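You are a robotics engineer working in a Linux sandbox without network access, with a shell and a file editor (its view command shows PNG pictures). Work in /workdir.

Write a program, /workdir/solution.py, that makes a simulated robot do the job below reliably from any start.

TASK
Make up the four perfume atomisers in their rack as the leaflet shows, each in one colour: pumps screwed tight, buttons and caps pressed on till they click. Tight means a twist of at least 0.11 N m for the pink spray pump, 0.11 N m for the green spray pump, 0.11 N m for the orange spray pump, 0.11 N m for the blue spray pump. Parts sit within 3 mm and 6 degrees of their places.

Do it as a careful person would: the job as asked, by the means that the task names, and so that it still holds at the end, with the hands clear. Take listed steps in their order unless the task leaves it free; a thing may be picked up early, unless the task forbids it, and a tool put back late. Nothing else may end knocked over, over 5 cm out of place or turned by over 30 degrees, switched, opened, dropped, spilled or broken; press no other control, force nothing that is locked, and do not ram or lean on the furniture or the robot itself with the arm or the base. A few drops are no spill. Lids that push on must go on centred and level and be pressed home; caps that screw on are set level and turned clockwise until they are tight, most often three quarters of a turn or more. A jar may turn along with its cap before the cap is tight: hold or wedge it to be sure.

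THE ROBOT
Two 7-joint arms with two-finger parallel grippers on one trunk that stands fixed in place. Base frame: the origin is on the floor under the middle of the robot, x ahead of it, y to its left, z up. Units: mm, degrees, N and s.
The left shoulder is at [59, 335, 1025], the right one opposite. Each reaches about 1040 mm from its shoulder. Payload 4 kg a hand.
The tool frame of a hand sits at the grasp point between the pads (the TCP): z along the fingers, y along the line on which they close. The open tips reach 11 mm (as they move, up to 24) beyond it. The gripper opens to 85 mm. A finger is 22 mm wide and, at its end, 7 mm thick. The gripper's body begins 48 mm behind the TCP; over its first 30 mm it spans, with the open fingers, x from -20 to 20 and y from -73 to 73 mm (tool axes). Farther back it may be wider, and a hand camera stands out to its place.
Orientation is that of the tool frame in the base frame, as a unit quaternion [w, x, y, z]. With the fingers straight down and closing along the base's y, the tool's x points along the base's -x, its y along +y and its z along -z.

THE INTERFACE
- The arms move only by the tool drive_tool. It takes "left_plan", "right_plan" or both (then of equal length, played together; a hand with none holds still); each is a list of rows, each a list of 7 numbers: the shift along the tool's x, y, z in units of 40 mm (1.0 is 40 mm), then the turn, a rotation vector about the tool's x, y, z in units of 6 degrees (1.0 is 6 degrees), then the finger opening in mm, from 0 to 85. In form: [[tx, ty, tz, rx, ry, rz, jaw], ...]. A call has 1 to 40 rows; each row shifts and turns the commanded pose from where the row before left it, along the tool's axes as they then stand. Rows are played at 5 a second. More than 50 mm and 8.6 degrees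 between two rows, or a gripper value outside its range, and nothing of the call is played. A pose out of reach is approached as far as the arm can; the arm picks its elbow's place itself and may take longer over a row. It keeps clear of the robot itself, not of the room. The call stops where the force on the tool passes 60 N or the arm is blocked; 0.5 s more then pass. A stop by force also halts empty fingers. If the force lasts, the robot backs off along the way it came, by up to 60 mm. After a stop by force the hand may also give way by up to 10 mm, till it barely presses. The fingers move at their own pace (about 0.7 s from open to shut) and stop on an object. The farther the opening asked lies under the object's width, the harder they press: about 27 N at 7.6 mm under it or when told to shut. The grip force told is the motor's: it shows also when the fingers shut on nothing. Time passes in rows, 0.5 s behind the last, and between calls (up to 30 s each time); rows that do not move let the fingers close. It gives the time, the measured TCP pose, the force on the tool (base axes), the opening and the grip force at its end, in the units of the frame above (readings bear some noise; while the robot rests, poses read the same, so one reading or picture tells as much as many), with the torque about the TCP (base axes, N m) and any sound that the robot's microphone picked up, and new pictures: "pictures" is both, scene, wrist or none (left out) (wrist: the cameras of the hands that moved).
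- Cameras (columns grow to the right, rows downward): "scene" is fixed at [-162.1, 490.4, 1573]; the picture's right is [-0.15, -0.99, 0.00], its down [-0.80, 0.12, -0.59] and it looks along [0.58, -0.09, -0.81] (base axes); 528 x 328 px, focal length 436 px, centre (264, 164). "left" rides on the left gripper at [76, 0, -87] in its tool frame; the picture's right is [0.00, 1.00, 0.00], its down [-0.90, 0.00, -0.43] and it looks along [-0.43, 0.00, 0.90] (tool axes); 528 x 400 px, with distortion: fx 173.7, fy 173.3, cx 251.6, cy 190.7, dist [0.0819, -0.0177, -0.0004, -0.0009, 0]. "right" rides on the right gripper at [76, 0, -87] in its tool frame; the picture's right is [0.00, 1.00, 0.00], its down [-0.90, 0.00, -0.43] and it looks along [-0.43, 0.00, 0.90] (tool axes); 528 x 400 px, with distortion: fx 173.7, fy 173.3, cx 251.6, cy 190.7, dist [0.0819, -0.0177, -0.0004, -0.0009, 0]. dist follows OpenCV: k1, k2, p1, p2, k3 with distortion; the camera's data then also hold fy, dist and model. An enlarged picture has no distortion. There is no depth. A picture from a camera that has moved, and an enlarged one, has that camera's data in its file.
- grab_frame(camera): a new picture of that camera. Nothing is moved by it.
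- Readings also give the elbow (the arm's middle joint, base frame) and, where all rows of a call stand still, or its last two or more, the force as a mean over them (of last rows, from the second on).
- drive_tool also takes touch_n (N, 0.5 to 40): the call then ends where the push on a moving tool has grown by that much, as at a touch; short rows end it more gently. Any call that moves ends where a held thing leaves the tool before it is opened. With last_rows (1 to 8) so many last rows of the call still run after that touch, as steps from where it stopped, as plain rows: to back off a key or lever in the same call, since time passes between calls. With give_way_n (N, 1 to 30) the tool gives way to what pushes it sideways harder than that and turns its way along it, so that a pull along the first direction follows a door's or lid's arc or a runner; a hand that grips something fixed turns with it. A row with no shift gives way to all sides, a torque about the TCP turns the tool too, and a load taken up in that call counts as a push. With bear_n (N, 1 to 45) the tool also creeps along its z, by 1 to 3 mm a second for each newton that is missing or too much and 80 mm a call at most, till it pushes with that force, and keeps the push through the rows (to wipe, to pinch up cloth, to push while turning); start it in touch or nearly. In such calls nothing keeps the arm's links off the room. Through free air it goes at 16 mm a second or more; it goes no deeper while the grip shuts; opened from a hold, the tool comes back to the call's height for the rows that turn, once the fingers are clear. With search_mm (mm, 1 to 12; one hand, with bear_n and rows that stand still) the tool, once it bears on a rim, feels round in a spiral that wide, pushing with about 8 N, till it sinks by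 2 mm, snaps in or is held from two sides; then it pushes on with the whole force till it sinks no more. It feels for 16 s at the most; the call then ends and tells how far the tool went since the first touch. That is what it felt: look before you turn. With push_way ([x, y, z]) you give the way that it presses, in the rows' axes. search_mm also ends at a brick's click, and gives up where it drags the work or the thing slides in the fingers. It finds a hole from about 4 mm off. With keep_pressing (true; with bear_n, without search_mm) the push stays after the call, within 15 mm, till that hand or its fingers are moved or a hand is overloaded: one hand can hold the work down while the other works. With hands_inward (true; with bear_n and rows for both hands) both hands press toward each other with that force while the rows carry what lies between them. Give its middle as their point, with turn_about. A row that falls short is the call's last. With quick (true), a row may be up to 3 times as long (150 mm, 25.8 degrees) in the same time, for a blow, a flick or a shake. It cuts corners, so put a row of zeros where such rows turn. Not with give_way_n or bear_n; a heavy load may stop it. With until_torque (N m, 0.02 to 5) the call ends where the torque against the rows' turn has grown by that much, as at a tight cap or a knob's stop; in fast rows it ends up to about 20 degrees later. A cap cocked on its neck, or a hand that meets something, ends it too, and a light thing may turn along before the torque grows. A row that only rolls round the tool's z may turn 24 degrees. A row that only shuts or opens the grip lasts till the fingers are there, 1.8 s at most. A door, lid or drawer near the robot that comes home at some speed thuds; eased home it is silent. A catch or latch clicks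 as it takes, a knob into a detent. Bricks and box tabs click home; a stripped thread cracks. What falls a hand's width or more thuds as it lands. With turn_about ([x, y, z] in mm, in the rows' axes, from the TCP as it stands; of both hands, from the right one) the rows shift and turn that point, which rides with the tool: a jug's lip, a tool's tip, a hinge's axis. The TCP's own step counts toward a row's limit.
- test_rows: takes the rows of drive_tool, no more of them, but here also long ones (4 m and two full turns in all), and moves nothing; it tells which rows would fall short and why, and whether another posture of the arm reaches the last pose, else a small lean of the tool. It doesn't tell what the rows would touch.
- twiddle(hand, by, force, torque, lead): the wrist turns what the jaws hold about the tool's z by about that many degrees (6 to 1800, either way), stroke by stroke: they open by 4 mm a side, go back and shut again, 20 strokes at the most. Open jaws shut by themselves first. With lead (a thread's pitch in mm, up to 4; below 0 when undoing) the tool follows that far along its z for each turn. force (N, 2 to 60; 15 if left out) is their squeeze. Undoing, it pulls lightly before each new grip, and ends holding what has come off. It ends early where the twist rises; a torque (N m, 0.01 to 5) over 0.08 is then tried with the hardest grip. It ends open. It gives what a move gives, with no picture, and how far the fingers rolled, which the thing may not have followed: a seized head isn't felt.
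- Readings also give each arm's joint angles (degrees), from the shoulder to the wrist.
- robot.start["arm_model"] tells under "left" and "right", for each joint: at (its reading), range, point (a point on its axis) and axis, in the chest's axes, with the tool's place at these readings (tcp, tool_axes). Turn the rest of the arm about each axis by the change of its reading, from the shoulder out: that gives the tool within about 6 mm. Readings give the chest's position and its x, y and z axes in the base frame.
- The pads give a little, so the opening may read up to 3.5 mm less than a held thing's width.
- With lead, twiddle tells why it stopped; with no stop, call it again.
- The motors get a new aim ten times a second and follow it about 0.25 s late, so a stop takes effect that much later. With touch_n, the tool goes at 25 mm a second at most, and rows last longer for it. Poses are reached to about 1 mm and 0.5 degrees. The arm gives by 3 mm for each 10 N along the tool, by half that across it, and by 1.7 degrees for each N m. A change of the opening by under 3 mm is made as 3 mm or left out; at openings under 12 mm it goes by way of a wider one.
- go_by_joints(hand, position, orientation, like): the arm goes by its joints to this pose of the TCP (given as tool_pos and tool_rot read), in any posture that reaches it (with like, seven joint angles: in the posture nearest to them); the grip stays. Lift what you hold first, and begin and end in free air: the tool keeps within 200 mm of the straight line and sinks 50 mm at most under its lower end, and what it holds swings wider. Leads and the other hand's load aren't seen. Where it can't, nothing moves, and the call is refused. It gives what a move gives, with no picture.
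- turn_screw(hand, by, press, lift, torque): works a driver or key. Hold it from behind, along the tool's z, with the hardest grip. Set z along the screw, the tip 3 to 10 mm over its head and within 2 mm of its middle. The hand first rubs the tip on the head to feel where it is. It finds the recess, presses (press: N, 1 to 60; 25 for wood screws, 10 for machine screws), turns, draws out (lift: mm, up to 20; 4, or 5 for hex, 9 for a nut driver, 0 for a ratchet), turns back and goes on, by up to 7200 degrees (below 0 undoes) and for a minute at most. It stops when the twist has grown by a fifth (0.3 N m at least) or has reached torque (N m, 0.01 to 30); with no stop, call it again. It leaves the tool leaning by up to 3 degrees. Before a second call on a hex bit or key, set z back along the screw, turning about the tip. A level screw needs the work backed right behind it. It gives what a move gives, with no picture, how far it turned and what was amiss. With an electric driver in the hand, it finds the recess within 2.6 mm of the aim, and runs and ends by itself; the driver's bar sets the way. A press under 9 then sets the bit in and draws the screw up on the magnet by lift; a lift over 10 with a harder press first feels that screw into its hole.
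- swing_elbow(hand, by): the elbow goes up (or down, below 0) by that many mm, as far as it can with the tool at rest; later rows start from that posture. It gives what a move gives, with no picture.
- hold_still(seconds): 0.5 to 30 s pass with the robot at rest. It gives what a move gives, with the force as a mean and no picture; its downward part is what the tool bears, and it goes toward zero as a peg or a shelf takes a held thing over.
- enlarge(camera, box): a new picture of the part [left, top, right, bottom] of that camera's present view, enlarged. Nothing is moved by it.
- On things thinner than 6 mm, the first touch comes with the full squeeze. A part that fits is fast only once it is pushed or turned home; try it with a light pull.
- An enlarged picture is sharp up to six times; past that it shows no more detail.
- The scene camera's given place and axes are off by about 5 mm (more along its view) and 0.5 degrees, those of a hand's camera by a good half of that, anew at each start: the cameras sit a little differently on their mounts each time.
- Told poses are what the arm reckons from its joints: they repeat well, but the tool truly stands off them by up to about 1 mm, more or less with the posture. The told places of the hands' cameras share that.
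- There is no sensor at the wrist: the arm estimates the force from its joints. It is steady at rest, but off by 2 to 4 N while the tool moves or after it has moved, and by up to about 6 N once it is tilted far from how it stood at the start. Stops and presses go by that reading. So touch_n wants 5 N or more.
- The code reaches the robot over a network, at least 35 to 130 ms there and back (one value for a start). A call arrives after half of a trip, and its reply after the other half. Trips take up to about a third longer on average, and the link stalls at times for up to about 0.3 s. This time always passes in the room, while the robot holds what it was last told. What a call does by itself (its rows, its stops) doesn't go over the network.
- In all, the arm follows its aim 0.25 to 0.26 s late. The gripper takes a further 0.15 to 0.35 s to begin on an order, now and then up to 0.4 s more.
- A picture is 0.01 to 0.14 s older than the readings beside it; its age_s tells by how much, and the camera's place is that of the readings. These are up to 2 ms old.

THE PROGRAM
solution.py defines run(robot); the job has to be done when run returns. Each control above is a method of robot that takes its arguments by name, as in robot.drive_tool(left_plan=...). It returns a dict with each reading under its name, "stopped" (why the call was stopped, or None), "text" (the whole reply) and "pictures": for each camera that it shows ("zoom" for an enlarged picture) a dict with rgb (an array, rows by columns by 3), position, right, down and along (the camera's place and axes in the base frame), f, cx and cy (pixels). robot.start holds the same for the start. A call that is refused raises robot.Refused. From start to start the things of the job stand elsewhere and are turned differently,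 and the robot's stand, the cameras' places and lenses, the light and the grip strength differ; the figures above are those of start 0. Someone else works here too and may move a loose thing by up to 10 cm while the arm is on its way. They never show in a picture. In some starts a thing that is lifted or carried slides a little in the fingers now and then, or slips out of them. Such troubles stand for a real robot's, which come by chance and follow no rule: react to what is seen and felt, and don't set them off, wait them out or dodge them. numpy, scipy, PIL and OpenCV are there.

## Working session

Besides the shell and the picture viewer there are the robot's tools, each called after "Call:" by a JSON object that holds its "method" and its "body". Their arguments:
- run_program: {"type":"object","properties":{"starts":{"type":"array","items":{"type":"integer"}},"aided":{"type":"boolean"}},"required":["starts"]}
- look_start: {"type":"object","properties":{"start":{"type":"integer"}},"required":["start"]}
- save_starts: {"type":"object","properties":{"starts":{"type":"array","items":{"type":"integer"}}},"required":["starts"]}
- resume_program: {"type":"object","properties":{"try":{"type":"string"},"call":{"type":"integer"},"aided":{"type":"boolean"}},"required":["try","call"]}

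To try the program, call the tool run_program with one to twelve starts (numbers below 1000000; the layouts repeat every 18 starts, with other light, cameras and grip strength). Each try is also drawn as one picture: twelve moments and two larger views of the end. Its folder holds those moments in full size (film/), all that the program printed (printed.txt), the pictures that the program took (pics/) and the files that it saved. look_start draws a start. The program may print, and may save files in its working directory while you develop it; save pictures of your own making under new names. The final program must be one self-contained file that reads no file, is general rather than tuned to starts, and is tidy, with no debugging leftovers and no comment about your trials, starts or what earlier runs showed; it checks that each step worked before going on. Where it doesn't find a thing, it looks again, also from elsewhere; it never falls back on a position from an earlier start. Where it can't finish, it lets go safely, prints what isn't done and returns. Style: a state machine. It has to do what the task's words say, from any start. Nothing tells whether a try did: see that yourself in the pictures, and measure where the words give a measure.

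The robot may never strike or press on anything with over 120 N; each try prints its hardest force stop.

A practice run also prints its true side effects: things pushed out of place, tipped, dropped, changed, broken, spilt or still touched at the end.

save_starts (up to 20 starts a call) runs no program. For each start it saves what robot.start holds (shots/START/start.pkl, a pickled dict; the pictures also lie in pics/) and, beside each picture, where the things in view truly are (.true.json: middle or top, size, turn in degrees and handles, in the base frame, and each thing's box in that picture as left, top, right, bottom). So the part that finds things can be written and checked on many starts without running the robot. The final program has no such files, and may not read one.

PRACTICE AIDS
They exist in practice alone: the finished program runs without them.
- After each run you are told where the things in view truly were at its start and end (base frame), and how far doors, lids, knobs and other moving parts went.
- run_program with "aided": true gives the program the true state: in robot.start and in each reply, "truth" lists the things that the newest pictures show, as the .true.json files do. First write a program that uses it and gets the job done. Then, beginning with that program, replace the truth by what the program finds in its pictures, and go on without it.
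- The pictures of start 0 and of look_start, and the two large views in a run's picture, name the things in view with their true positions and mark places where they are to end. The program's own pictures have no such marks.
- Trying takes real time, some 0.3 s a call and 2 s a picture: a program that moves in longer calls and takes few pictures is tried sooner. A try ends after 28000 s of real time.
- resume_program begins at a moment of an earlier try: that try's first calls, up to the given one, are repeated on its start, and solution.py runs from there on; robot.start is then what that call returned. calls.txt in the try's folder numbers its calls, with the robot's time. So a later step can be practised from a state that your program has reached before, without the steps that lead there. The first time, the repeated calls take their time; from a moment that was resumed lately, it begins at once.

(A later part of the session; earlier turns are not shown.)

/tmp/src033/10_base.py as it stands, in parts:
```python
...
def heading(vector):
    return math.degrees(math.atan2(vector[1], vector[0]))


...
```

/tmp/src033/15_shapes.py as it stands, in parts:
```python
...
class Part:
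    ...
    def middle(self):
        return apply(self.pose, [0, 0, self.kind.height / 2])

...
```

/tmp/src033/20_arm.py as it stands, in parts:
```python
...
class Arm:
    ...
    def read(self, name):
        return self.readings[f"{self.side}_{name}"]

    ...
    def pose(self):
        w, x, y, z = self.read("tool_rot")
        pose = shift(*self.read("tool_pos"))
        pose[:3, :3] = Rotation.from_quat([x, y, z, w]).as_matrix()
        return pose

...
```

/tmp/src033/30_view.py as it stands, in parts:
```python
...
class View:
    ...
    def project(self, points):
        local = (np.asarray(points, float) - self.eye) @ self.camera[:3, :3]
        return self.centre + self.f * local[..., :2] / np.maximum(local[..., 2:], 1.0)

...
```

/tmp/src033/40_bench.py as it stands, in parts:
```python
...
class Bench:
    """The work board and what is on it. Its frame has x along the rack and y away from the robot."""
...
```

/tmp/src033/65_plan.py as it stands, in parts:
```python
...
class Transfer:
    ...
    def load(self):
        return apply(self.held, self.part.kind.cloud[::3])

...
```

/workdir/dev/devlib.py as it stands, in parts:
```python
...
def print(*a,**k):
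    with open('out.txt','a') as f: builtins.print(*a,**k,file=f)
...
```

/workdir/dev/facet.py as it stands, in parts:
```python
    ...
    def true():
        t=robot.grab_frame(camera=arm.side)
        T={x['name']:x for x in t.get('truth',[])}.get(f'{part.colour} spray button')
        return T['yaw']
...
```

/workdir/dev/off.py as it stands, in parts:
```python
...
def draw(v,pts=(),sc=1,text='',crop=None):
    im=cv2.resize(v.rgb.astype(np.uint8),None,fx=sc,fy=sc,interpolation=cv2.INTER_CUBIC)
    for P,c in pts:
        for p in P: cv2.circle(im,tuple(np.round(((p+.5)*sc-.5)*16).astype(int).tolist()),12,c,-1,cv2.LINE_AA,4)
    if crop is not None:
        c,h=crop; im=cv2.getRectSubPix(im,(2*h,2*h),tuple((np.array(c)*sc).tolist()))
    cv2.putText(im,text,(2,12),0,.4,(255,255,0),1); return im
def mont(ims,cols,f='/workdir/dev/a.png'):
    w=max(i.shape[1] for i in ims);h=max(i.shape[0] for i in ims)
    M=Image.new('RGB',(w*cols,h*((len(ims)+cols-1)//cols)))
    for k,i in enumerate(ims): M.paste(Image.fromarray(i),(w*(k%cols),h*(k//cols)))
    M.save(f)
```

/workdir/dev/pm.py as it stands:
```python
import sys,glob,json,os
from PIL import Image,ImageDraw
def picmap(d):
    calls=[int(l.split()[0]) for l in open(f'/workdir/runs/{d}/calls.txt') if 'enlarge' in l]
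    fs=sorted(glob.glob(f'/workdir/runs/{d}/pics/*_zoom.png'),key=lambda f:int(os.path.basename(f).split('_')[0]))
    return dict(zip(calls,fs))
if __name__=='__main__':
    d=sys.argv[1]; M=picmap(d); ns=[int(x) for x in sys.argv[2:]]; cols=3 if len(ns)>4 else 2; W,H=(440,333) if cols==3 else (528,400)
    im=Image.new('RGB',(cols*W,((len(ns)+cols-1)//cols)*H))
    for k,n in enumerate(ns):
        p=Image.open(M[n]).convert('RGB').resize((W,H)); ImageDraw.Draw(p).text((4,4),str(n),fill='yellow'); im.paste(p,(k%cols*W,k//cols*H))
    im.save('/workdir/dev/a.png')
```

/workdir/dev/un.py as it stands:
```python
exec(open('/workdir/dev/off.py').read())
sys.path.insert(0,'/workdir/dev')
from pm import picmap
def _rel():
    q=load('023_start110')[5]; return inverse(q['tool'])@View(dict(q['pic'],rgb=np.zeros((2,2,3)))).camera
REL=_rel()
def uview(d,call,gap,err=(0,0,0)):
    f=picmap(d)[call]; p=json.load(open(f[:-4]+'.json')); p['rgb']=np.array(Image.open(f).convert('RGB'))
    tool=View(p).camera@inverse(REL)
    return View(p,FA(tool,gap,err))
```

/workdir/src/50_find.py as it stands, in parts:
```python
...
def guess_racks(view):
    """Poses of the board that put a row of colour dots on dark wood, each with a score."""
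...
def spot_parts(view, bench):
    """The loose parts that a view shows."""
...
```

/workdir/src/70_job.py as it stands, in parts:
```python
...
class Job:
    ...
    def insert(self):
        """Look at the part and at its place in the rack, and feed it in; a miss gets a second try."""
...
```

```bash
cd /workdir; python3 - <<'E'
import sys; sys.path.insert(0,'dev')
from pm import picmap
M=picmap('033_start143'); print(list(M)[:110])
E
sed -n 60,175p runs/033_start143/calls.txt | awk '{printf "%s:%s:%s ", $1,$2,substr($4,1,2)}'; python3 dev/pm.py 033_start143 14 16 18 19 20 22 2>/dev/null || python3 dev/pm.py 033_start143 15 17 19 20 22 24
```

```text
[1, 2, 5, 7, 9, 11, 13, 15, 17, 19, 20, 22, 24, 30, 31, 39, 41, 42, 44, 46, 48, 54, 55, 63, 65, 66, 68, 70, 76, 77, 85, 87, 88, 90, 91, 93, 95, 97, 99, 101, 102, 104, 106, 108, 110, 112, 114, 115, 117, 118, 120, 122, 124, 126, 128, 130, 132, 134, 136, 138, 140, 142, 144, 145, 147, 149, 151, 153, 155, 157, 159, 161, 162, 164, 166, 168, 170, 172, 174, 175, 177, 178, 180, 186, 187, 196, 264, 266, 267, 269, 275, 276, 288, 360, 362, 363, 365, 371, 372, 381, 445, 447, 448, 450, 452, 454, 456, 462, 463, 474]
60:99.0:dr 61:100.2:dr 62:105.4:dr 63:105.4:en 64:107.3:dr 65:107.3:en 66:107.6:en 67:111.3:dr 68:111.4:en 69:114.9:dr 70:115.0:en 71:115.8:dr 72:118.6:dr 73:119.8:dr 74:120.9:dr 75:124.1:dr 76:124.1:en 77:124.4:en 78:127.8:dr 79:128.6:dr 80:129.3:dr 81:132.1:dr 82:133.3:dr 83:134.4:dr 84:138.1:dr 85:138.1:en 86:142.5:dr 87:142.6:en 88:142.9:en 89:145.7:dr 90:145.8:en 91:146.0:en 92:153.5:dr 93:153.5:en 94:156.9:dr 95:156.9:en 96:160.6:dr 97:160.6:en 98:164.4:dr 99:164.5:en 100:167.5:dr 101:167.6:en 102:167.8:en 103:171.3:dr 104:171.4:en 105:174.6:dr 106:174.7:en 107:178.1:dr 108:178.2:en 109:181.6:dr 110:181.6:en 111:185.1:dr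 112:185.2:en 113:193.1:dr 114:193.1:en 115:193.6:en 116:200.9:dr 117:201.0:en 118:201.6:en 119:207.9:dr 120:208.0:en 121:211.6:dr 122:211.7:en 123:215.6:dr 124:215.7:en 125:218.5:dr 126:218.5:en 127:221.8:dr 128:221.9:en 129:225.5:dr 130:225.5:en 131:229.3:dr 132:229.3:en 133:232.1:dr 134:232.2:en 135:235.3:dr 136:235.3:en 137:238.7:dr 138:238.7:en 139:242.1:dr 140:242.1:en 141:245.5:dr 142:245.6:en 143:253.5:dr 144:253.5:en 145:253.8:en 146:257.4:dr 147:257.4:en 148:261.1:dr 149:261.1:en 150:265.2:dr 151:265.2:en 152:268.1:dr 153:268.1:en 154:271.5:dr 155:271.5:en 156:275.1:dr 157:275.2:en 158:278.9:dr 159:279.0:en 160:282.1:dr 161:282.1:en 162:282.5:en 163:286.0:dr 164:286.1:en 165:289.2:dr 166:289.4:en 167:292.8:dr 168:292.8:en 169:296.2:dr 170:296.3:en 171:299.8:dr 172:299.8:en 173:307.7:dr 174:307.8:en 175:308.1:en 
```

View /workdir/dev/a.png

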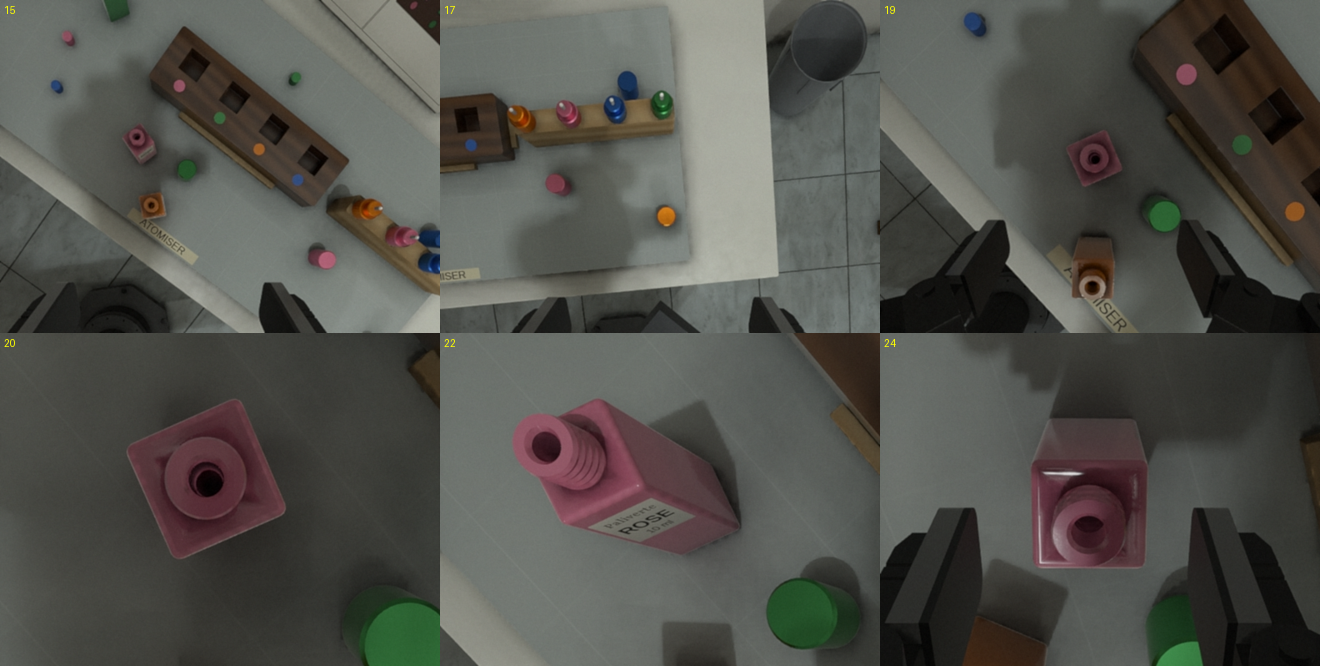

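```bash
cd /workdir; python3 dev/pm.py 033_start143 13 87 88 90 91 93 95 97 99 101 102 114
```

```text
(no output)
```

View /workdir/dev/a.png

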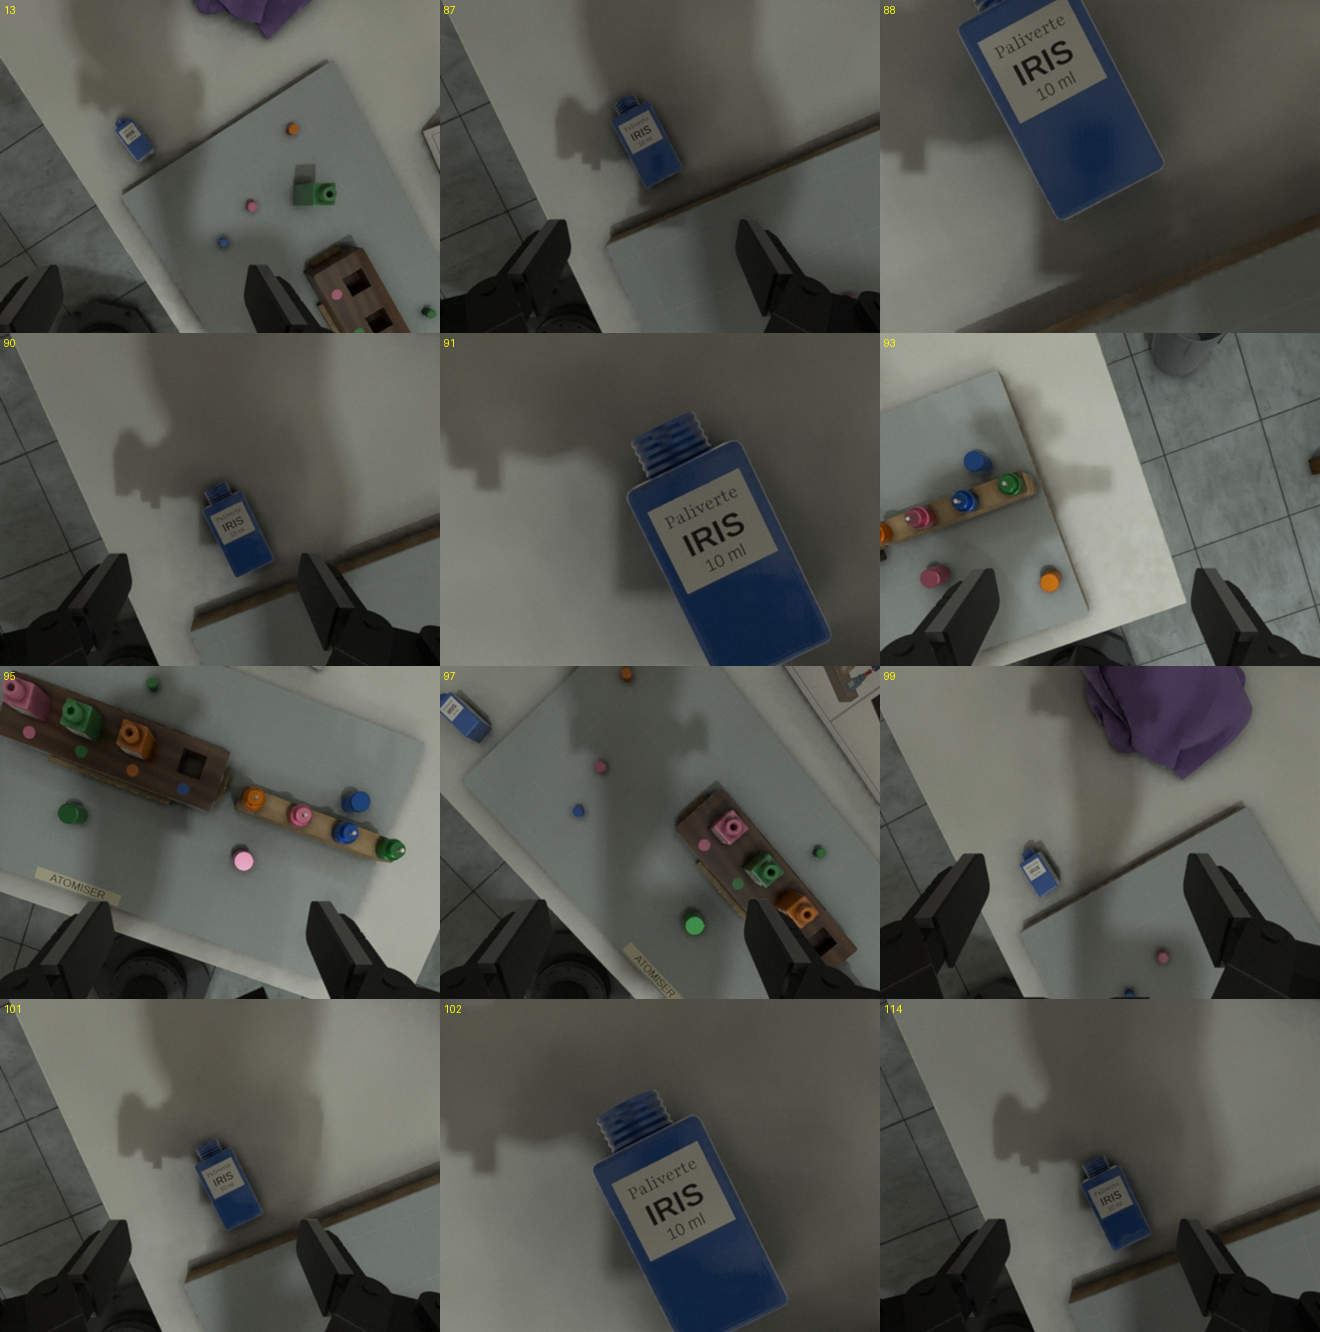

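```bash
cd /workdir; cat src/15_shapes.py | sed -n 1,198p; cat > dev/t18.py <<'E'
exec(open('/workdir/dev/un.py').read())
d='033_start143'
v=uview(d,7,85)
for c in (5,7,9,11):
    v=uview(d,c,85); g=max(guess_racks(v),key=lambda g:g[0],default=None)
    print(c, None if g is None else (g[0], g[1][:3,3], heading(g[1][:3,0])))
E
python3 dev/t18.py
```

```text
# ---------------------------------------------------------------- shapes

@dataclass(eq=False)
class Solid:
    """A prism along z with a rounded rectangle for its section and bevelled ends."""

    half_x: float
    half_y: float
    corner: float
    bottom: float
    top: float
    bevel: float = 0.0
    x: float = 0.0
    y: float = 0.0

    def __post_init__(self):
        angles = np.radians(np.arange(0, 360, 10) + 5.0)
        outward = np.column_stack([np.cos(angles), np.sin(angles)])
        core = np.sign(outward) * [self.half_x - self.corner, self.half_y - self.corner] + [self.x, self.y]
        rings = ((self.bottom, self.bevel), (self.bottom + self.bevel, 0.0),
                 (self.top - self.bevel, 0.0), (self.top, self.bevel))
        self.cloud = np.vstack([np.column_stack([core + outward * (self.corner - inset), np.full(len(core), z)])
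                                for z, inset in rings])
        self.corners = np.array(list(itertools.product(*zip(self.cloud.min(axis=0), self.cloud.max(axis=0)))))

    def raised(self, height):
        return replace(self, bottom=self.bottom + height, top=self.top + height)

    def side_distance(self, points):
        flat = np.abs(points[..., :2] - [self.x, self.y]) - [self.half_x - self.corner, self.half_y - self.corner]
        return np.linalg.norm(np.maximum(flat, 0), axis=-1) + np.minimum(flat.max(axis=-1), 0) - self.corner

    def distance(self, points):
        """Signed distance of points that are given in the solid's frame."""
        side = self.side_distance(points)
        end = np.abs(points[..., 2] - (self.top + self.bottom) / 2) - (self.top - self.bottom) / 2
        return np.hypot(np.maximum(side, 0), np.maximum(end, 0)) + np.minimum(np.maximum(side, end), 0)


def cylinder(radius, bottom, top, bevel=0.0, x=0.0, y=0.0):
    return Solid(radius, radius, radius, bottom, top, bevel, x, y)


def block(half_x, half_y, bottom, top, x=0.0, y=0.0):
    return Solid(half_x, half_y, 0.5, bottom, top, 0.0, x, y)


@dataclass(eq=False)
class Kind:
    """A kind of part. Its origin lies in the middle of its bottom, its front faces -y."""

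    name: str
    coloured: list
    white: list
    pinch: float          # the height at which the fingers take it
    seat: float           # the height, over the vial's bottom, at which it ends
    meets: float          # how far over its seat it first meets what takes it
    fits: float           # how far over its seat the close fit begins
    rests: float = 0.0    # how far over its seat it rests until it is fastened
    mark: tuple = ()      # height and half size of the label or nozzle on its front
    flats: range = range(0, 360, 15)    # the turns from its front at which it sits still between two pads

    @property
    def solids(self):
        return self.coloured + self.white

    @property
    def radius(self):
        return self.coloured[0].half_x

    @property
    def height(self):
        return self.coloured[-1].top

    @cached_property
    def cloud(self):
        return np.vstack([solid.cloud for solid in self.solids])

    @property
    def shown(self):
        """The solids that show well in a picture."""
        return self.coloured + self.white[:1]

    @property
    def overhead(self):
        """A height over its seat at which it passes its like in the other pockets."""
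        return max(np.ptp(self.cloud[:, 2]) + 25.0, self.meets + 30.0)


VIAL = Kind("vial", [Solid(13.9, 13.9, 2.0, 0.0, 50.3, 2.0), cylinder(8.5, 50.3, 60.0, 0.3)], [],
            pinch=34.0, seat=0.0, meets=18.0, fits=18.0, mark=(33.5, 7.5), flats=range(0, 360, 90))
PUMP = Kind("pump", [cylinder(12.5, 0.0, 15.0, 1.0), cylinder(9.0, 15.0, 23.0, 0.5)],
            [cylinder(2.0, 23.0, 31.0, 0.4), cylinder(3.0, -10.0, 0.0), cylinder(1.5, -40.0, -10.0)],
            pinch=10.0, seat=50.3, meets=49.7, fits=9.7, rests=5.7)
BUTTON = Kind("button", [cylinder(6.35, 0.0, 11.0, 0.8)], [],
              pinch=9.0, seat=75.0, meets=6.3, fits=6.3, rests=1.0, mark=(8.0, 0.7), flats=range(9, 360, 18))
CAP = Kind("cap", [cylinder(12.4, 0.0, 27.0, 0.8)], [],
           pinch=18.0, seat=65.3, meets=20.7, fits=8.0, rests=2.0)
NOZZLE = cylinder(1.4, 0.0, 0.4)    # stands out of a button's front
KINDS = (VIAL, PUMP, BUTTON, CAP)    # in the leaflet's order
UPRIGHT, LYING, INVERTED = 0, 90, 180    # a part's stance is the angle of its axis from the vertical


@dataclass(eq=False)
class Part:
    colour: str
    kind: Kind
    pose: np.ndarray
    score: float = 1.0       # how well it matched the picture
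    detail: float = 0.0      # the pixels for each millimetre in that picture
    faced: bool = False      # whether the pose tells where its front is

    def __str__(self):
        return f"{self.colour} {self.kind.name}"

    @property
    def middle(self):
        return apply(self.pose, [0, 0, self.kind.height / 2])

    @property
    def stance(self):
        return 90 * round(angle_between(self.pose[:3, 2], UP) / 90)

    @property
    def bodies(self):
        return [(solid, self.pose) for solid in self.kind.solids]

    @property
    def clouds(self):
        return [apply(self.pose, solid.cloud) for solid in self.kind.coloured]


def resting(kind, stance, point, yaw):
    """The pose of a part that rests on a point; if it lies, its top points toward `yaw`."""
    height = kind.radius if stance == LYING else kind.height / 2
    return shift(*point) @ shift(z=height) @ turn("z", yaw) @ turn("y", stance) @ shift(z=-kind.height / 2)


def reversed_pose(part):
    """The pose at which a part fills the same space with its ends swapped."""
    return part.pose @ shift(z=part.kind.height) @ turn("x", 180)


CAMERA = shift(76, 0, -87) @ turn("y", -25.5) @ turn("z", 90)    # in the tool frame
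PAD = Solid(11.0, 19.0, 5.0, 0.0, 6.5)
PINCH = 16.0    # how far beyond the tool's centre the pads take a part
OPEN = 85.0


def tip_reach(gap):
    """How far the finger tips stand beyond the tool's centre at this opening."""
    return math.sqrt(57.5 ** 2 - (gap / 2 - 5.7) ** 2) - 33.0


def pad_clouds(gap):
    x, along, out = PAD.cloud.T
    return [np.column_stack([x, side * (gap / 2 + out), along - PAD.half_y + tip_reach(gap)]) for side in (1, -1)]


def finger_sections(gap):
    """Sections of a finger from its tip to the gripper's body: half width, inner y, outer y and z."""
    half, tip = gap / 2, tip_reach(gap)
    return np.array([(11, half, half + 7.5, tip), (11, half, half + 8, tip - 5), (12, half, half + 15, tip - 7),
                     (12, half, half + 15, tip - 35), (17, half, half + 32, tip - 39),
                     (20, max(half - 15, 0), half / 3 + 60, -47), (20, 0, half / 3 + 60, -48), (20, 0, 73, -80)])


def finger_clouds(gap):
    """Convex pieces, in the tool frame, that cover the fingers."""
    rings = [np.array([[x, y, z] for x in (-width, width) for y in (inner, outer)])
             for width, inner, outer, z in finger_sections(gap)]
    return [np.vstack(pair) * [1, side, 1] for pair in zip(rings, rings[1:]) for side in (1, -1)]


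def grid(xs, ys, zs, spacing):
    """Points that fill a box which is given by three ranges."""
    axes = [np.linspace(low, high, math.ceil(abs(high - low) / spacing) + 1) for low, high in (xs, ys, zs)]
    return np.array(list(itertools.product(*axes)))


@lru_cache(maxsize=None)
def hand_cloud(gap):
    """Points, in the tool frame, on everything of a hand that could hit something."""
    pieces, sections = [], finger_sections(gap)
    for near, far in zip(sections, sections[1:]):
        for width, inner, outer, z in np.linspace(near, far, math.ceil((near[3] - far[3]) / 9), endpoint=False):
            pieces += [grid((-width, width), (side * inner, side * outer), (z, z), 11.0) for side in (1, -1)]
    pieces += [grid((40, 104), (-17, 17), (-80, -118), 13.0), grid((-55, -30), (-17, 17), (-78, -118), 13.0)]
    for radius, z in [(41, -80), (41, -98), (41, -120)] + [(55, z) for z in range(-150, -380, -25)]:
        pieces.append(np.array([radius * toward(angle) + [0, 0, z] for angle in range(0, 360, 20)]))
    return np.vstack(pieces)


def moving_hand(gap, opening):
    """The same for a hand whose fingers move on the way."""
    return np.vstack([hand_cloud(width) for width in {round(width) for width in np.linspace(gap, opening, 3)}])


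5 (np.float32(6.165039), array([ 559.23, -413.08,  758.  ]), -134.96112704026396)
7 None
9 None
11 (np.float32(6.192), array([ 559.95, -413.88,  758.  ]), -135.02554415926505)
```

```bash
cd /workdir; cat > dev/t18.py <<'E'
exec(open('/workdir/dev/un.py').read())
d='033_start143'
v=uview(d,11,85); pose=max(guess_racks(v),key=lambda g:g[0])[1]
bench=Bench(pose,['pink','green','orange','blue'])
ims=[]
for c,gap in ((13,85),(87,36),(88,36),(90,36),(91,36),(99,36),(101,36),(102,36),(114,36),(115,36)):
    v=uview(d,c,gap)
    P=[p for p in spot_parts(v,bench) if p.colour=='blue']
    print(c,[(str(p),p.stance,p.middle.round(0).tolist(),round(heading(p.pose[:3,2])),round(p.score,2),round(p.detail,1)) for p in P])
    ims.append(cv2.resize(draw(v,[(v.project(np.vstack(p.clouds)),(255,255,0)) for p in P],text=str(c)),(330,250)))
mont(ims,4)
E
python3 dev/t18.py
```

```text
13 [('blue cap', 90, [768.0, -44.0, 752.0], 135, np.float64(0.68), np.float64(0.9)), ('blue button', 0, [664.0, -188.0, 763.0], 72, np.float32(0.9), np.float64(0.9)), ('blue button', 0, [796.0, -11.0, 746.0], -72, np.float32(0.92), np.float64(0.9))]
87 [('blue vial', 90, [776.0, -32.0, 754.0], 50, np.float64(0.66), np.float64(1.9))]
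88 []
90 []
91 []
99 []
101 [('blue cap', 0, [788.0, -19.0, 754.0], 63, np.float32(0.47), np.float64(1.9))]
102 []
114 []
115 []
```

View /workdir/dev/a.png

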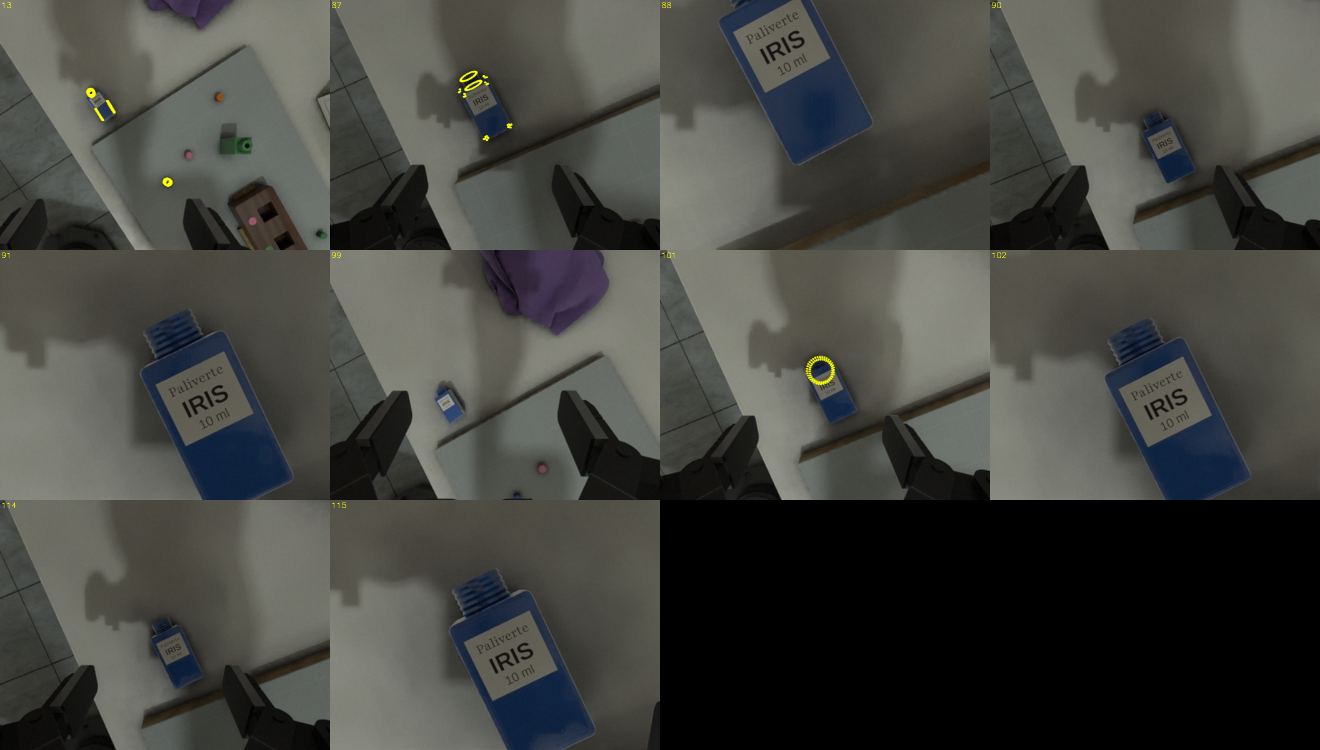

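Call:
{"method": "save_starts", "body": {"starts": [143,125,107]}}

```text
shots/143: start.pkl, pics/000_scene.true.json, pics/000_right.true.json, pics/000_left.true.json
shots/125: start.pkl, pics/000_scene.true.json, pics/000_right.true.json, pics/000_left.true.json
shots/107: start.pkl, pics/000_scene.true.json, pics/000_right.true.json, pics/000_left.true.json
```

```bash
cd /workdir; python3 - <<'E'
import json,glob
for s in (143,125,107,17):
    T={}
    for f in glob.glob(f'shots/{s}/pics/*.true.json'):
        j=json.load(open(f))
        for t in (j if isinstance(j,list) else j.get('things',j)):
            T[t['name']]=t
    for n,t in T.items():
        if 'vial' in n: print(s,n,{k:v for k,v in t.items() if k not in('name','box')})
E
ls shots | tr '\n' ' '
```

```text
143 pink perfume vial {'centre': [565.0, -292.0, 788.0], 'size': [28.0, 28.0, 60.0], 'yaw': -62.0, 'tilt': 0, 'foot_top_z': [758.0, 818.0]}
143 green perfume vial {'centre': [750.0, -285.0, 788.0], 'size': [28.0, 28.0, 60.0], 'yaw': 15.0, 'tilt': 0, 'foot_top_z': [758.0, 818.0]}
143 orange perfume vial {'centre': [485.0, -297.0, 788.0], 'size': [28.0, 28.0, 60.0], 'yaw': -177.0, 'tilt': 0, 'foot_top_z': [758.0, 818.0]}
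143 blue perfume vial {'centre': [775.0, -35.0, 754.0], 'size': [28.0, 28.0, 60.0], 'yaw': -41.0, 'tilt': 90, 'foot_top_z': [740.0, 768.0]}
125 pink perfume vial {'centre': [565.0, -292.0, 788.0], 'size': [28.0, 28.0, 60.0], 'yaw': -62.0, 'tilt': 0, 'foot_top_z': [758.0, 818.0]}
125 green perfume vial {'centre': [750.0, -285.0, 788.0], 'size': [28.0, 28.0, 60.0], 'yaw': 15.0, 'tilt': 0, 'foot_top_z': [758.0, 818.0]}
125 orange perfume vial {'centre': [485.0, -297.0, 788.0], 'size': [28.0, 28.0, 60.0], 'yaw': -177.0, 'tilt': 0, 'foot_top_z': [758.0, 818.0]}
125 blue perfume vial {'centre': [775.0, -36.0, 754.0], 'size': [28.0, 28.0, 60.0], 'yaw': -41.0, 'tilt': 90, 'foot_top_z': [740.0, 768.0]}
107 pink perfume vial {'centre': [565.0, -292.0, 788.0], 'size': [28.0, 28.0, 60.0], 'yaw': -62.0, 'tilt': 0, 'foot_top_z': [758.0, 818.0]}
107 green perfume vial {'centre': [750.0, -285.0, 788.0], 'size': [28.0, 28.0, 60.0], 'yaw': 15.0, 'tilt': 0, 'foot_top_z': [758.0, 818.0]}
107 orange perfume vial {'centre': [485.0, -297.0, 788.0], 'size': [28.0, 28.0, 60.0], 'yaw': -177.0, 'tilt': 0, 'foot_top_z': [758.0, 818.0]}
107 blue perfume vial {'centre': [775.0, -35.0, 754.0], 'size': [28.0, 28.0, 60.0], 'yaw': -41.0, 'tilt': 90, 'foot_top_z': [740.0, 768.0]}
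17 pink perfume vial {'centre': [565.0, -292.0, 788.0], 'size': [28.0, 28.0, 60.0], 'yaw': -62.0, 'tilt': 0, 'foot_top_z': [758.0, 818.0]}
17 green perfume vial {'centre': [750.0, -285.0, 788.0], 'size': [28.0, 28.0, 60.0], 'yaw': 15.0, 'tilt': 0, 'foot_top_z': [758.0, 818.0]}
17 orange perfume vial {'centre': [485.0, -297.0, 788.0], 'size': [28.0, 28.0, 60.0], 'yaw': -177.0, 'tilt': 0, 'foot_top_z': [758.0, 818.0]}
17 blue perfume vial {'centre': [775.0, -35.0, 754.0], 'size': [28.0, 28.0, 60.0], 'yaw': -41.0, 'tilt': 90, 'foot_top_z': [740.0, 768.0]}
0 1 10 107 11 12 125 13 14 143 15 16 17 2 3 4 5 6 7 8 9 
```

```bash
cd /workdir; python3 - <<'E'
import json,glob
for s in range(18):
    T={}
    for f in glob.glob(f'shots/{s}/pics/*.true.json'):
        j=json.load(open(f))
        for t in (j if isinstance(j,list) else j.get('things',j)):
            T[t['name']]=t
    print(s,[(n,t['centre'],t['yaw'],t['tilt']) for n,t in T.items() if t.get('tilt',0)>20 and any(k in n for k in ('vial','pump','button','cap'))], len([n for n in T if 'vial' in n]))
E
ls runs | sed 's/_start/ /' | awk '{a[$2%18]=a[$2%18]" "$1"_"$2} END{for(k in a) print k":"a[k]}' | sort -n | cut -c1-220; cat src/35_fit.py | sed -n 1,142p
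```

```text
0 [('blue atomiser cap', [843.0, 255.0, 753.0], -23.0, 180)] 4
1 [] 4
2 [] 4
3 [('green perfume vial', [272.0, 935.0, 754.0], 44.0, 90), ('pink atomiser cap', [719.0, 196.0, 753.0], 115.0, 180)] 4
4 [] 4
5 [] 4
6 [] 4
7 [] 4
8 [('green atomiser cap', [759.0, -471.0, 753.0], -144.0, 180), ('orange spray button', [686.0, 359.0, 746.0], 98.0, 90)] 4
9 [('orange spray button', [327.0, 782.0, 746.0], 48.0, 90)] 4
10 [] 4
11 [('orange perfume vial', [642.0, 383.0, 754.0], 68.0, 90)] 4
12 [('pink perfume vial', [556.0, 328.0, 754.0], -68.0, 90)] 4
13 [] 4
14 [] 4
15 [('orange atomiser cap', [610.0, -413.0, 753.0], 139.0, 180)] 4
16 [] 4
17 [('blue perfume vial', [775.0, -35.0, 754.0], -41.0, 90)] 4
0: 005_0 007_0 008_0 015_0 018_18 020_0 021_36 022_108 023_108 025_108 026_108 032_126 033_144
1: 015_1 018_19 022_109 023_109 032_127 033_145
2: 006_2 009_2 010_2 011_2 012_2 013_2 015_2 018_20 020_2 022_110 023_110 024_110 025_110 027_2 032_128 033_146
3: 005_3 015_3 018_21 022_111 032_129 033_147
4: 016_4 021_22 027_4 028_112 031_112 032_130
5: 018_23 028_113 030_113 032_131
6: 005_6 016_6 021_24 027_6 028_114 030_114 031_114 032_132
7: 003_7 004_7 016_7 021_25 028_115 029_115 032_133
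8: 007_8 014_8 016_8 021_26 025_8 028_116 030_116 032_134
9: 005_9 014_9 018_27 019_27 020_9 021_45 026_45 028_117 029_45 030_27 030_45 031_45 032_135
10: 005_10 016_10 021_28 022_100 026_28 028_118 033_136
11: 010_11 011_11 016_11 018_29 021_47 022_101 028_119 033_137
12: 002_12 007_12 016_12 021_30 022_102 028_120 030_120 033_138
13: 018_31 022_103 028_121 030_121 031_121 033_139
14: 018_32 021_50 022_104 028_122 029_122 031_122 033_140
15: 009_15 018_33 021_51 022_105 028_123 029_123 030_123 031_123 033_141
16: 010_16 013_16 018_34 021_52 022_106 032_124 033_142
17: 005_17 016_17 017_17 018_35 022_107 023_107 025_107 032_125 033_143
# ---------------------------------------------------------------- fitting models to pictures

def hidden(points, eye, bodies, margin):
    """Which points lie behind one of the bodies, given as (solid, pose) pairs."""
    steps = np.concatenate([np.arange(1.5, 30.0, 1.5), np.arange(30.0, 130.0, 3.0)])
    rays = points[:, None] + unit(eye - points)[:, None] * steps[:, None]
    covered = np.zeros(len(points), bool)
    for solid, pose in bodies:
        covered |= solid.distance(apply(inverse(pose), rays)).min(axis=1) < margin
    return covered


def contour(view, solids, pose, blockers=()):
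    """The visible outline of a thing: points in space and their normals in the picture."""
    outlines = []
    for solid in solids:
        points, normals = view.outline(apply(pose, solid.cloud), int(np.clip(12 * math.sqrt(solid.half_x), 24, 100)))
        others = [(other, pose) for other in solids if other is not solid and other.top > other.bottom]
        in_hand = apply(inverse(view.tool), points)
        between_fingers = (np.abs(in_hand[:, 1]) < view.gap / 2 + 2.0) & (np.linalg.norm(in_hand, axis=1) < 70.0)
        keep = view.sees(view.project(points), 5.0) & (between_fingers | (view.at(view.fingers, points) == 0))
        keep &= ~hidden(points, view.eye, others, 0.1) & ~hidden(points, view.eye, blockers, 1.0)
        outlines.append((points[keep], normals[keep]))
    return tuple(np.vstack(pieces) for pieces in zip(*outlines))


def solve_edges(view, points, normals, offsets, weights, frame, prior, spread, tolerance):
    """The small move, in `frame`, that puts model points on their edges; `prior` is the move made so far."""
    local = apply(inverse(frame), points)
    pixels = view.project(points)
    jacobian = np.column_stack([
        ((view.project(apply(frame @ twist(0.01 * axis), local)) - pixels) * normals).sum(axis=1) / 0.01
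        for axis in np.eye(6)])
    stiffness = 1.0 / np.maximum(spread, 1e-3) ** 2
    move = np.zeros(6)
    for width in (4, 2, 1, 1, 1):
        weight = weights / (1 + ((offsets - jacobian @ move) / (width * tolerance)) ** 2) / 2.0 ** 2
        move = np.linalg.solve((jacobian.T * weight) @ jacobian + np.diag(stiffness),
                               (jacobian.T * weight) @ offsets - stiffness * prior)
    return move, offsets - jacobian @ move


def slide_onto_edges(view, solids, pose, reach, blockers=()):
    """The pose, moved level by up to `reach`, at which most of the outline lies on strong edges."""
    points, normals = contour(view, solids, pose, blockers)
    if len(points) < 12:
        return pose
    middle = points.mean(axis=0)
    span = math.ceil(reach * view.scale(middle))
    padded = np.pad(cv2.GaussianBlur(view.contrast, (0, 0), 0.25 * view.scale(middle)),
                    ((span, span), (span, span), (0, 0)), mode="edge")
    slope_y, slope_x = np.gradient(padded, axis=(0, 1))
    votes = np.zeros((2 * span + 1, 2 * span + 1))
    for (u, v), (nx, ny) in zip(np.round(view.project(points)).astype(int), normals):
        window = np.s_[v:v + 2 * span + 1, u:u + 2 * span + 1]
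        votes += np.sqrt(np.linalg.norm(slope_x[window] * nx + slope_y[window] * ny, axis=2))
    step = np.array(np.unravel_index(votes.argmax(), votes.shape))[::-1] - span
    return shift(*(view.on_level(view.project(middle) + step, middle[2]) - middle)) @ pose


def fit(view, solids, pose, frame, spread, reaches=(2.0, 1.2, 0.7, 0.5), blockers=()):
    """Move a model onto its edges, within `spread` along and about the axes of `frame`.

    Returns the pose and the share of the outline that lies on an edge.
    """
    scale, total, support = view.scale(frame[:3, 3]), np.zeros(6), 0.0
    for reach in reaches:
        points, normals = contour(view, solids, pose, blockers)
        if len(points) < 12:
            return pose, 0.0
        offsets, strengths = view.edges(view.project(points), normals, max(reach * scale, 2.0))
        weights = np.minimum(strengths / 0.015, 1.0)
        move, misses = solve_edges(view, points, normals, offsets, weights, frame, total, spread,
                                   max(0.5, reach * scale / 6))
        total += move
        pose = frame @ twist(move) @ inverse(frame) @ pose
        support = float(np.mean(weights * (np.abs(misses) < max(1.0, 0.3 * scale))))
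    return pose, support


def locate(view, solids, pose, blockers):
    """The level move that puts a standing thing on its edges, and the share of its outline that lies on one."""
    middle = apply(pose, np.vstack([solid.cloud for solid in solids]).mean(axis=0))
    seen = slide_onto_edges(view, solids, pose, 6.0, blockers)
    seen, support = fit(view, solids, seen, shift(*middle), [3, 3, 0, 0, 0, 0.5], blockers=blockers)
    return seen @ inverse(pose), support


def locate_stack(view, parts, blockers):
    """The same for parts that stand on one another."""
    base = parts[0].pose
    solids = [solid.raised(part.pose[2, 3] - base[2, 3]) for part in parts for solid in part.kind.shown]
    return locate(view, solids, base, blockers)


def seen_in_hand(view, kind, held):
    """A held part's pose in the tool frame, and whether it has slid in the fingers.

    The camera sees it nearly end-on, so it counts as sunk or tilted only if that is much, and matches clearly better.
    """
    frame = hand_pose(apply(view.tool, [0, 0, PINCH]), hand_angles(view.tool)[0], 0.0)

    def moved(drop, tilt, spread):
        start = frame @ twist([0, 0, drop, 0, tilt, 0]) @ inverse(frame) @ view.tool @ held
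        return fit(view, kind.shown, start, frame, spread, (3.0, 2.0, 1.2, 0.7, 0.5))

    pose, support = moved(0, 0, [1.5, 0.5, 0, 0, 0, 0.5])
    if kind is not BUTTON and support < 0.7:
        slips = itertools.product(np.arange(0.0, kind.height - kind.pinch + 7.0, 5.0), (0, -12, 12, -24, 24))
        slid, better = max((moved(*slip, [1.5, 0.5, 3, 0, 6, 0.5]) for slip in slips), key=lambda found: found[1])
        much = pose[2, 3] - slid[2, 3] > 7.0 or angle_between(pose[:3, 2], slid[:3, 2]) > 10.0
        if much and better > max(support + 0.3, 0.45):
            return inverse(view.tool) @ slid, True
    return inverse(view.tool) @ pose if support > 0.45 else held, False


def fit_finger_tips(view, offset):
    """Move the open finger tips from an offset onto their edges; returns the offset and the share on an edge."""
    scale, darkness = view.scale(view.tool[:3, 3]), -view.contrast[..., 0]
    for reach in (4.0, 2.5, 1.2, 0.6, 0.6):
        outlines = [view.outline(apply(view.tool, cloud + offset), 120) for cloud in pad_clouds(view.gap)]
        points, normals = (np.vstack(pieces) for pieces in zip(*outlines))
        x, y, z = (apply(inverse(view.tool), points) - offset - [0, 0, tip_reach(view.gap)]).T
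        keep = (z > -6) | ((np.abs(y) < view.gap / 2 + 0.1) & (x < 0) & (z > -33))
        keep &= view.sees(view.project(points), 5)
        if keep.sum() < 12:
            return offset, 0.0
        offsets, strengths = view.edges(view.project(points[keep]), normals[keep], reach * scale, darkness)
        weights = np.minimum(strengths / 0.02, 1.0)
        move, misses = solve_edges(view, points[keep], normals[keep], offsets, weights, view.tool,
                                   np.r_[offset, 0, 0, 0], [5, 5, 5, 0, 0, 0], max(0.5, reach * scale / 6))
        offset = offset + move[:3]
    return offset, np.mean(weights * (np.abs(misses) < 0.8))


def camera_offset(view):
    """How far the hand's camera sits from its given place; None if the finger tips don't show clearly."""
    offset, support = max((fit_finger_tips(view, start) for start in grid((-4, 4), (-4, 4), (-8, 8), 4.0)),
                          key=lambda found: found[1])
    return -offset if support > 0.6 else None
```

```bash
cd /workdir; sed -i 's/,36)/,85)/g' dev/t18.py; python3 dev/t18.py
```

```text
13 [('blue cap', 90, [768.0, -44.0, 752.0], 135, np.float64(0.68), np.float64(0.9)), ('blue button', 0, [664.0, -188.0, 763.0], 72, np.float32(0.9), np.float64(0.9)), ('blue button', 0, [796.0, -11.0, 746.0], -72, np.float32(0.92), np.float64(0.9))]
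87 [('blue vial', 90, [776.0, -32.0, 754.0], 50, np.float64(0.66), np.float64(1.9))]
88 []
90 [('blue vial', 90, [776.0, -32.0, 754.0], 50, np.float64(0.72), np.float64(1.9))]
91 []
99 [('blue cap', 0, [789.0, -19.0, 754.0], -134, np.float32(0.44), np.float64(1.0)), ('blue cap', 0, [762.0, -44.0, 753.0], 44, np.float32(0.65), np.float64(1.0))]
101 [('blue cap', 0, [788.0, -19.0, 754.0], 63, np.float32(0.47), np.float64(1.9)), ('blue cap', 90, [762.0, -48.0, 752.0], 140, np.float64(0.79), np.float64(1.8))]
102 []
114 [('blue cap', 0, [787.0, -18.0, 754.0], 52, np.float32(0.43), np.float64(1.9)), ('blue cap', 90, [760.0, -49.0, 752.0], 139, np.float64(0.74), np.float64(1.9))]
115 []
```

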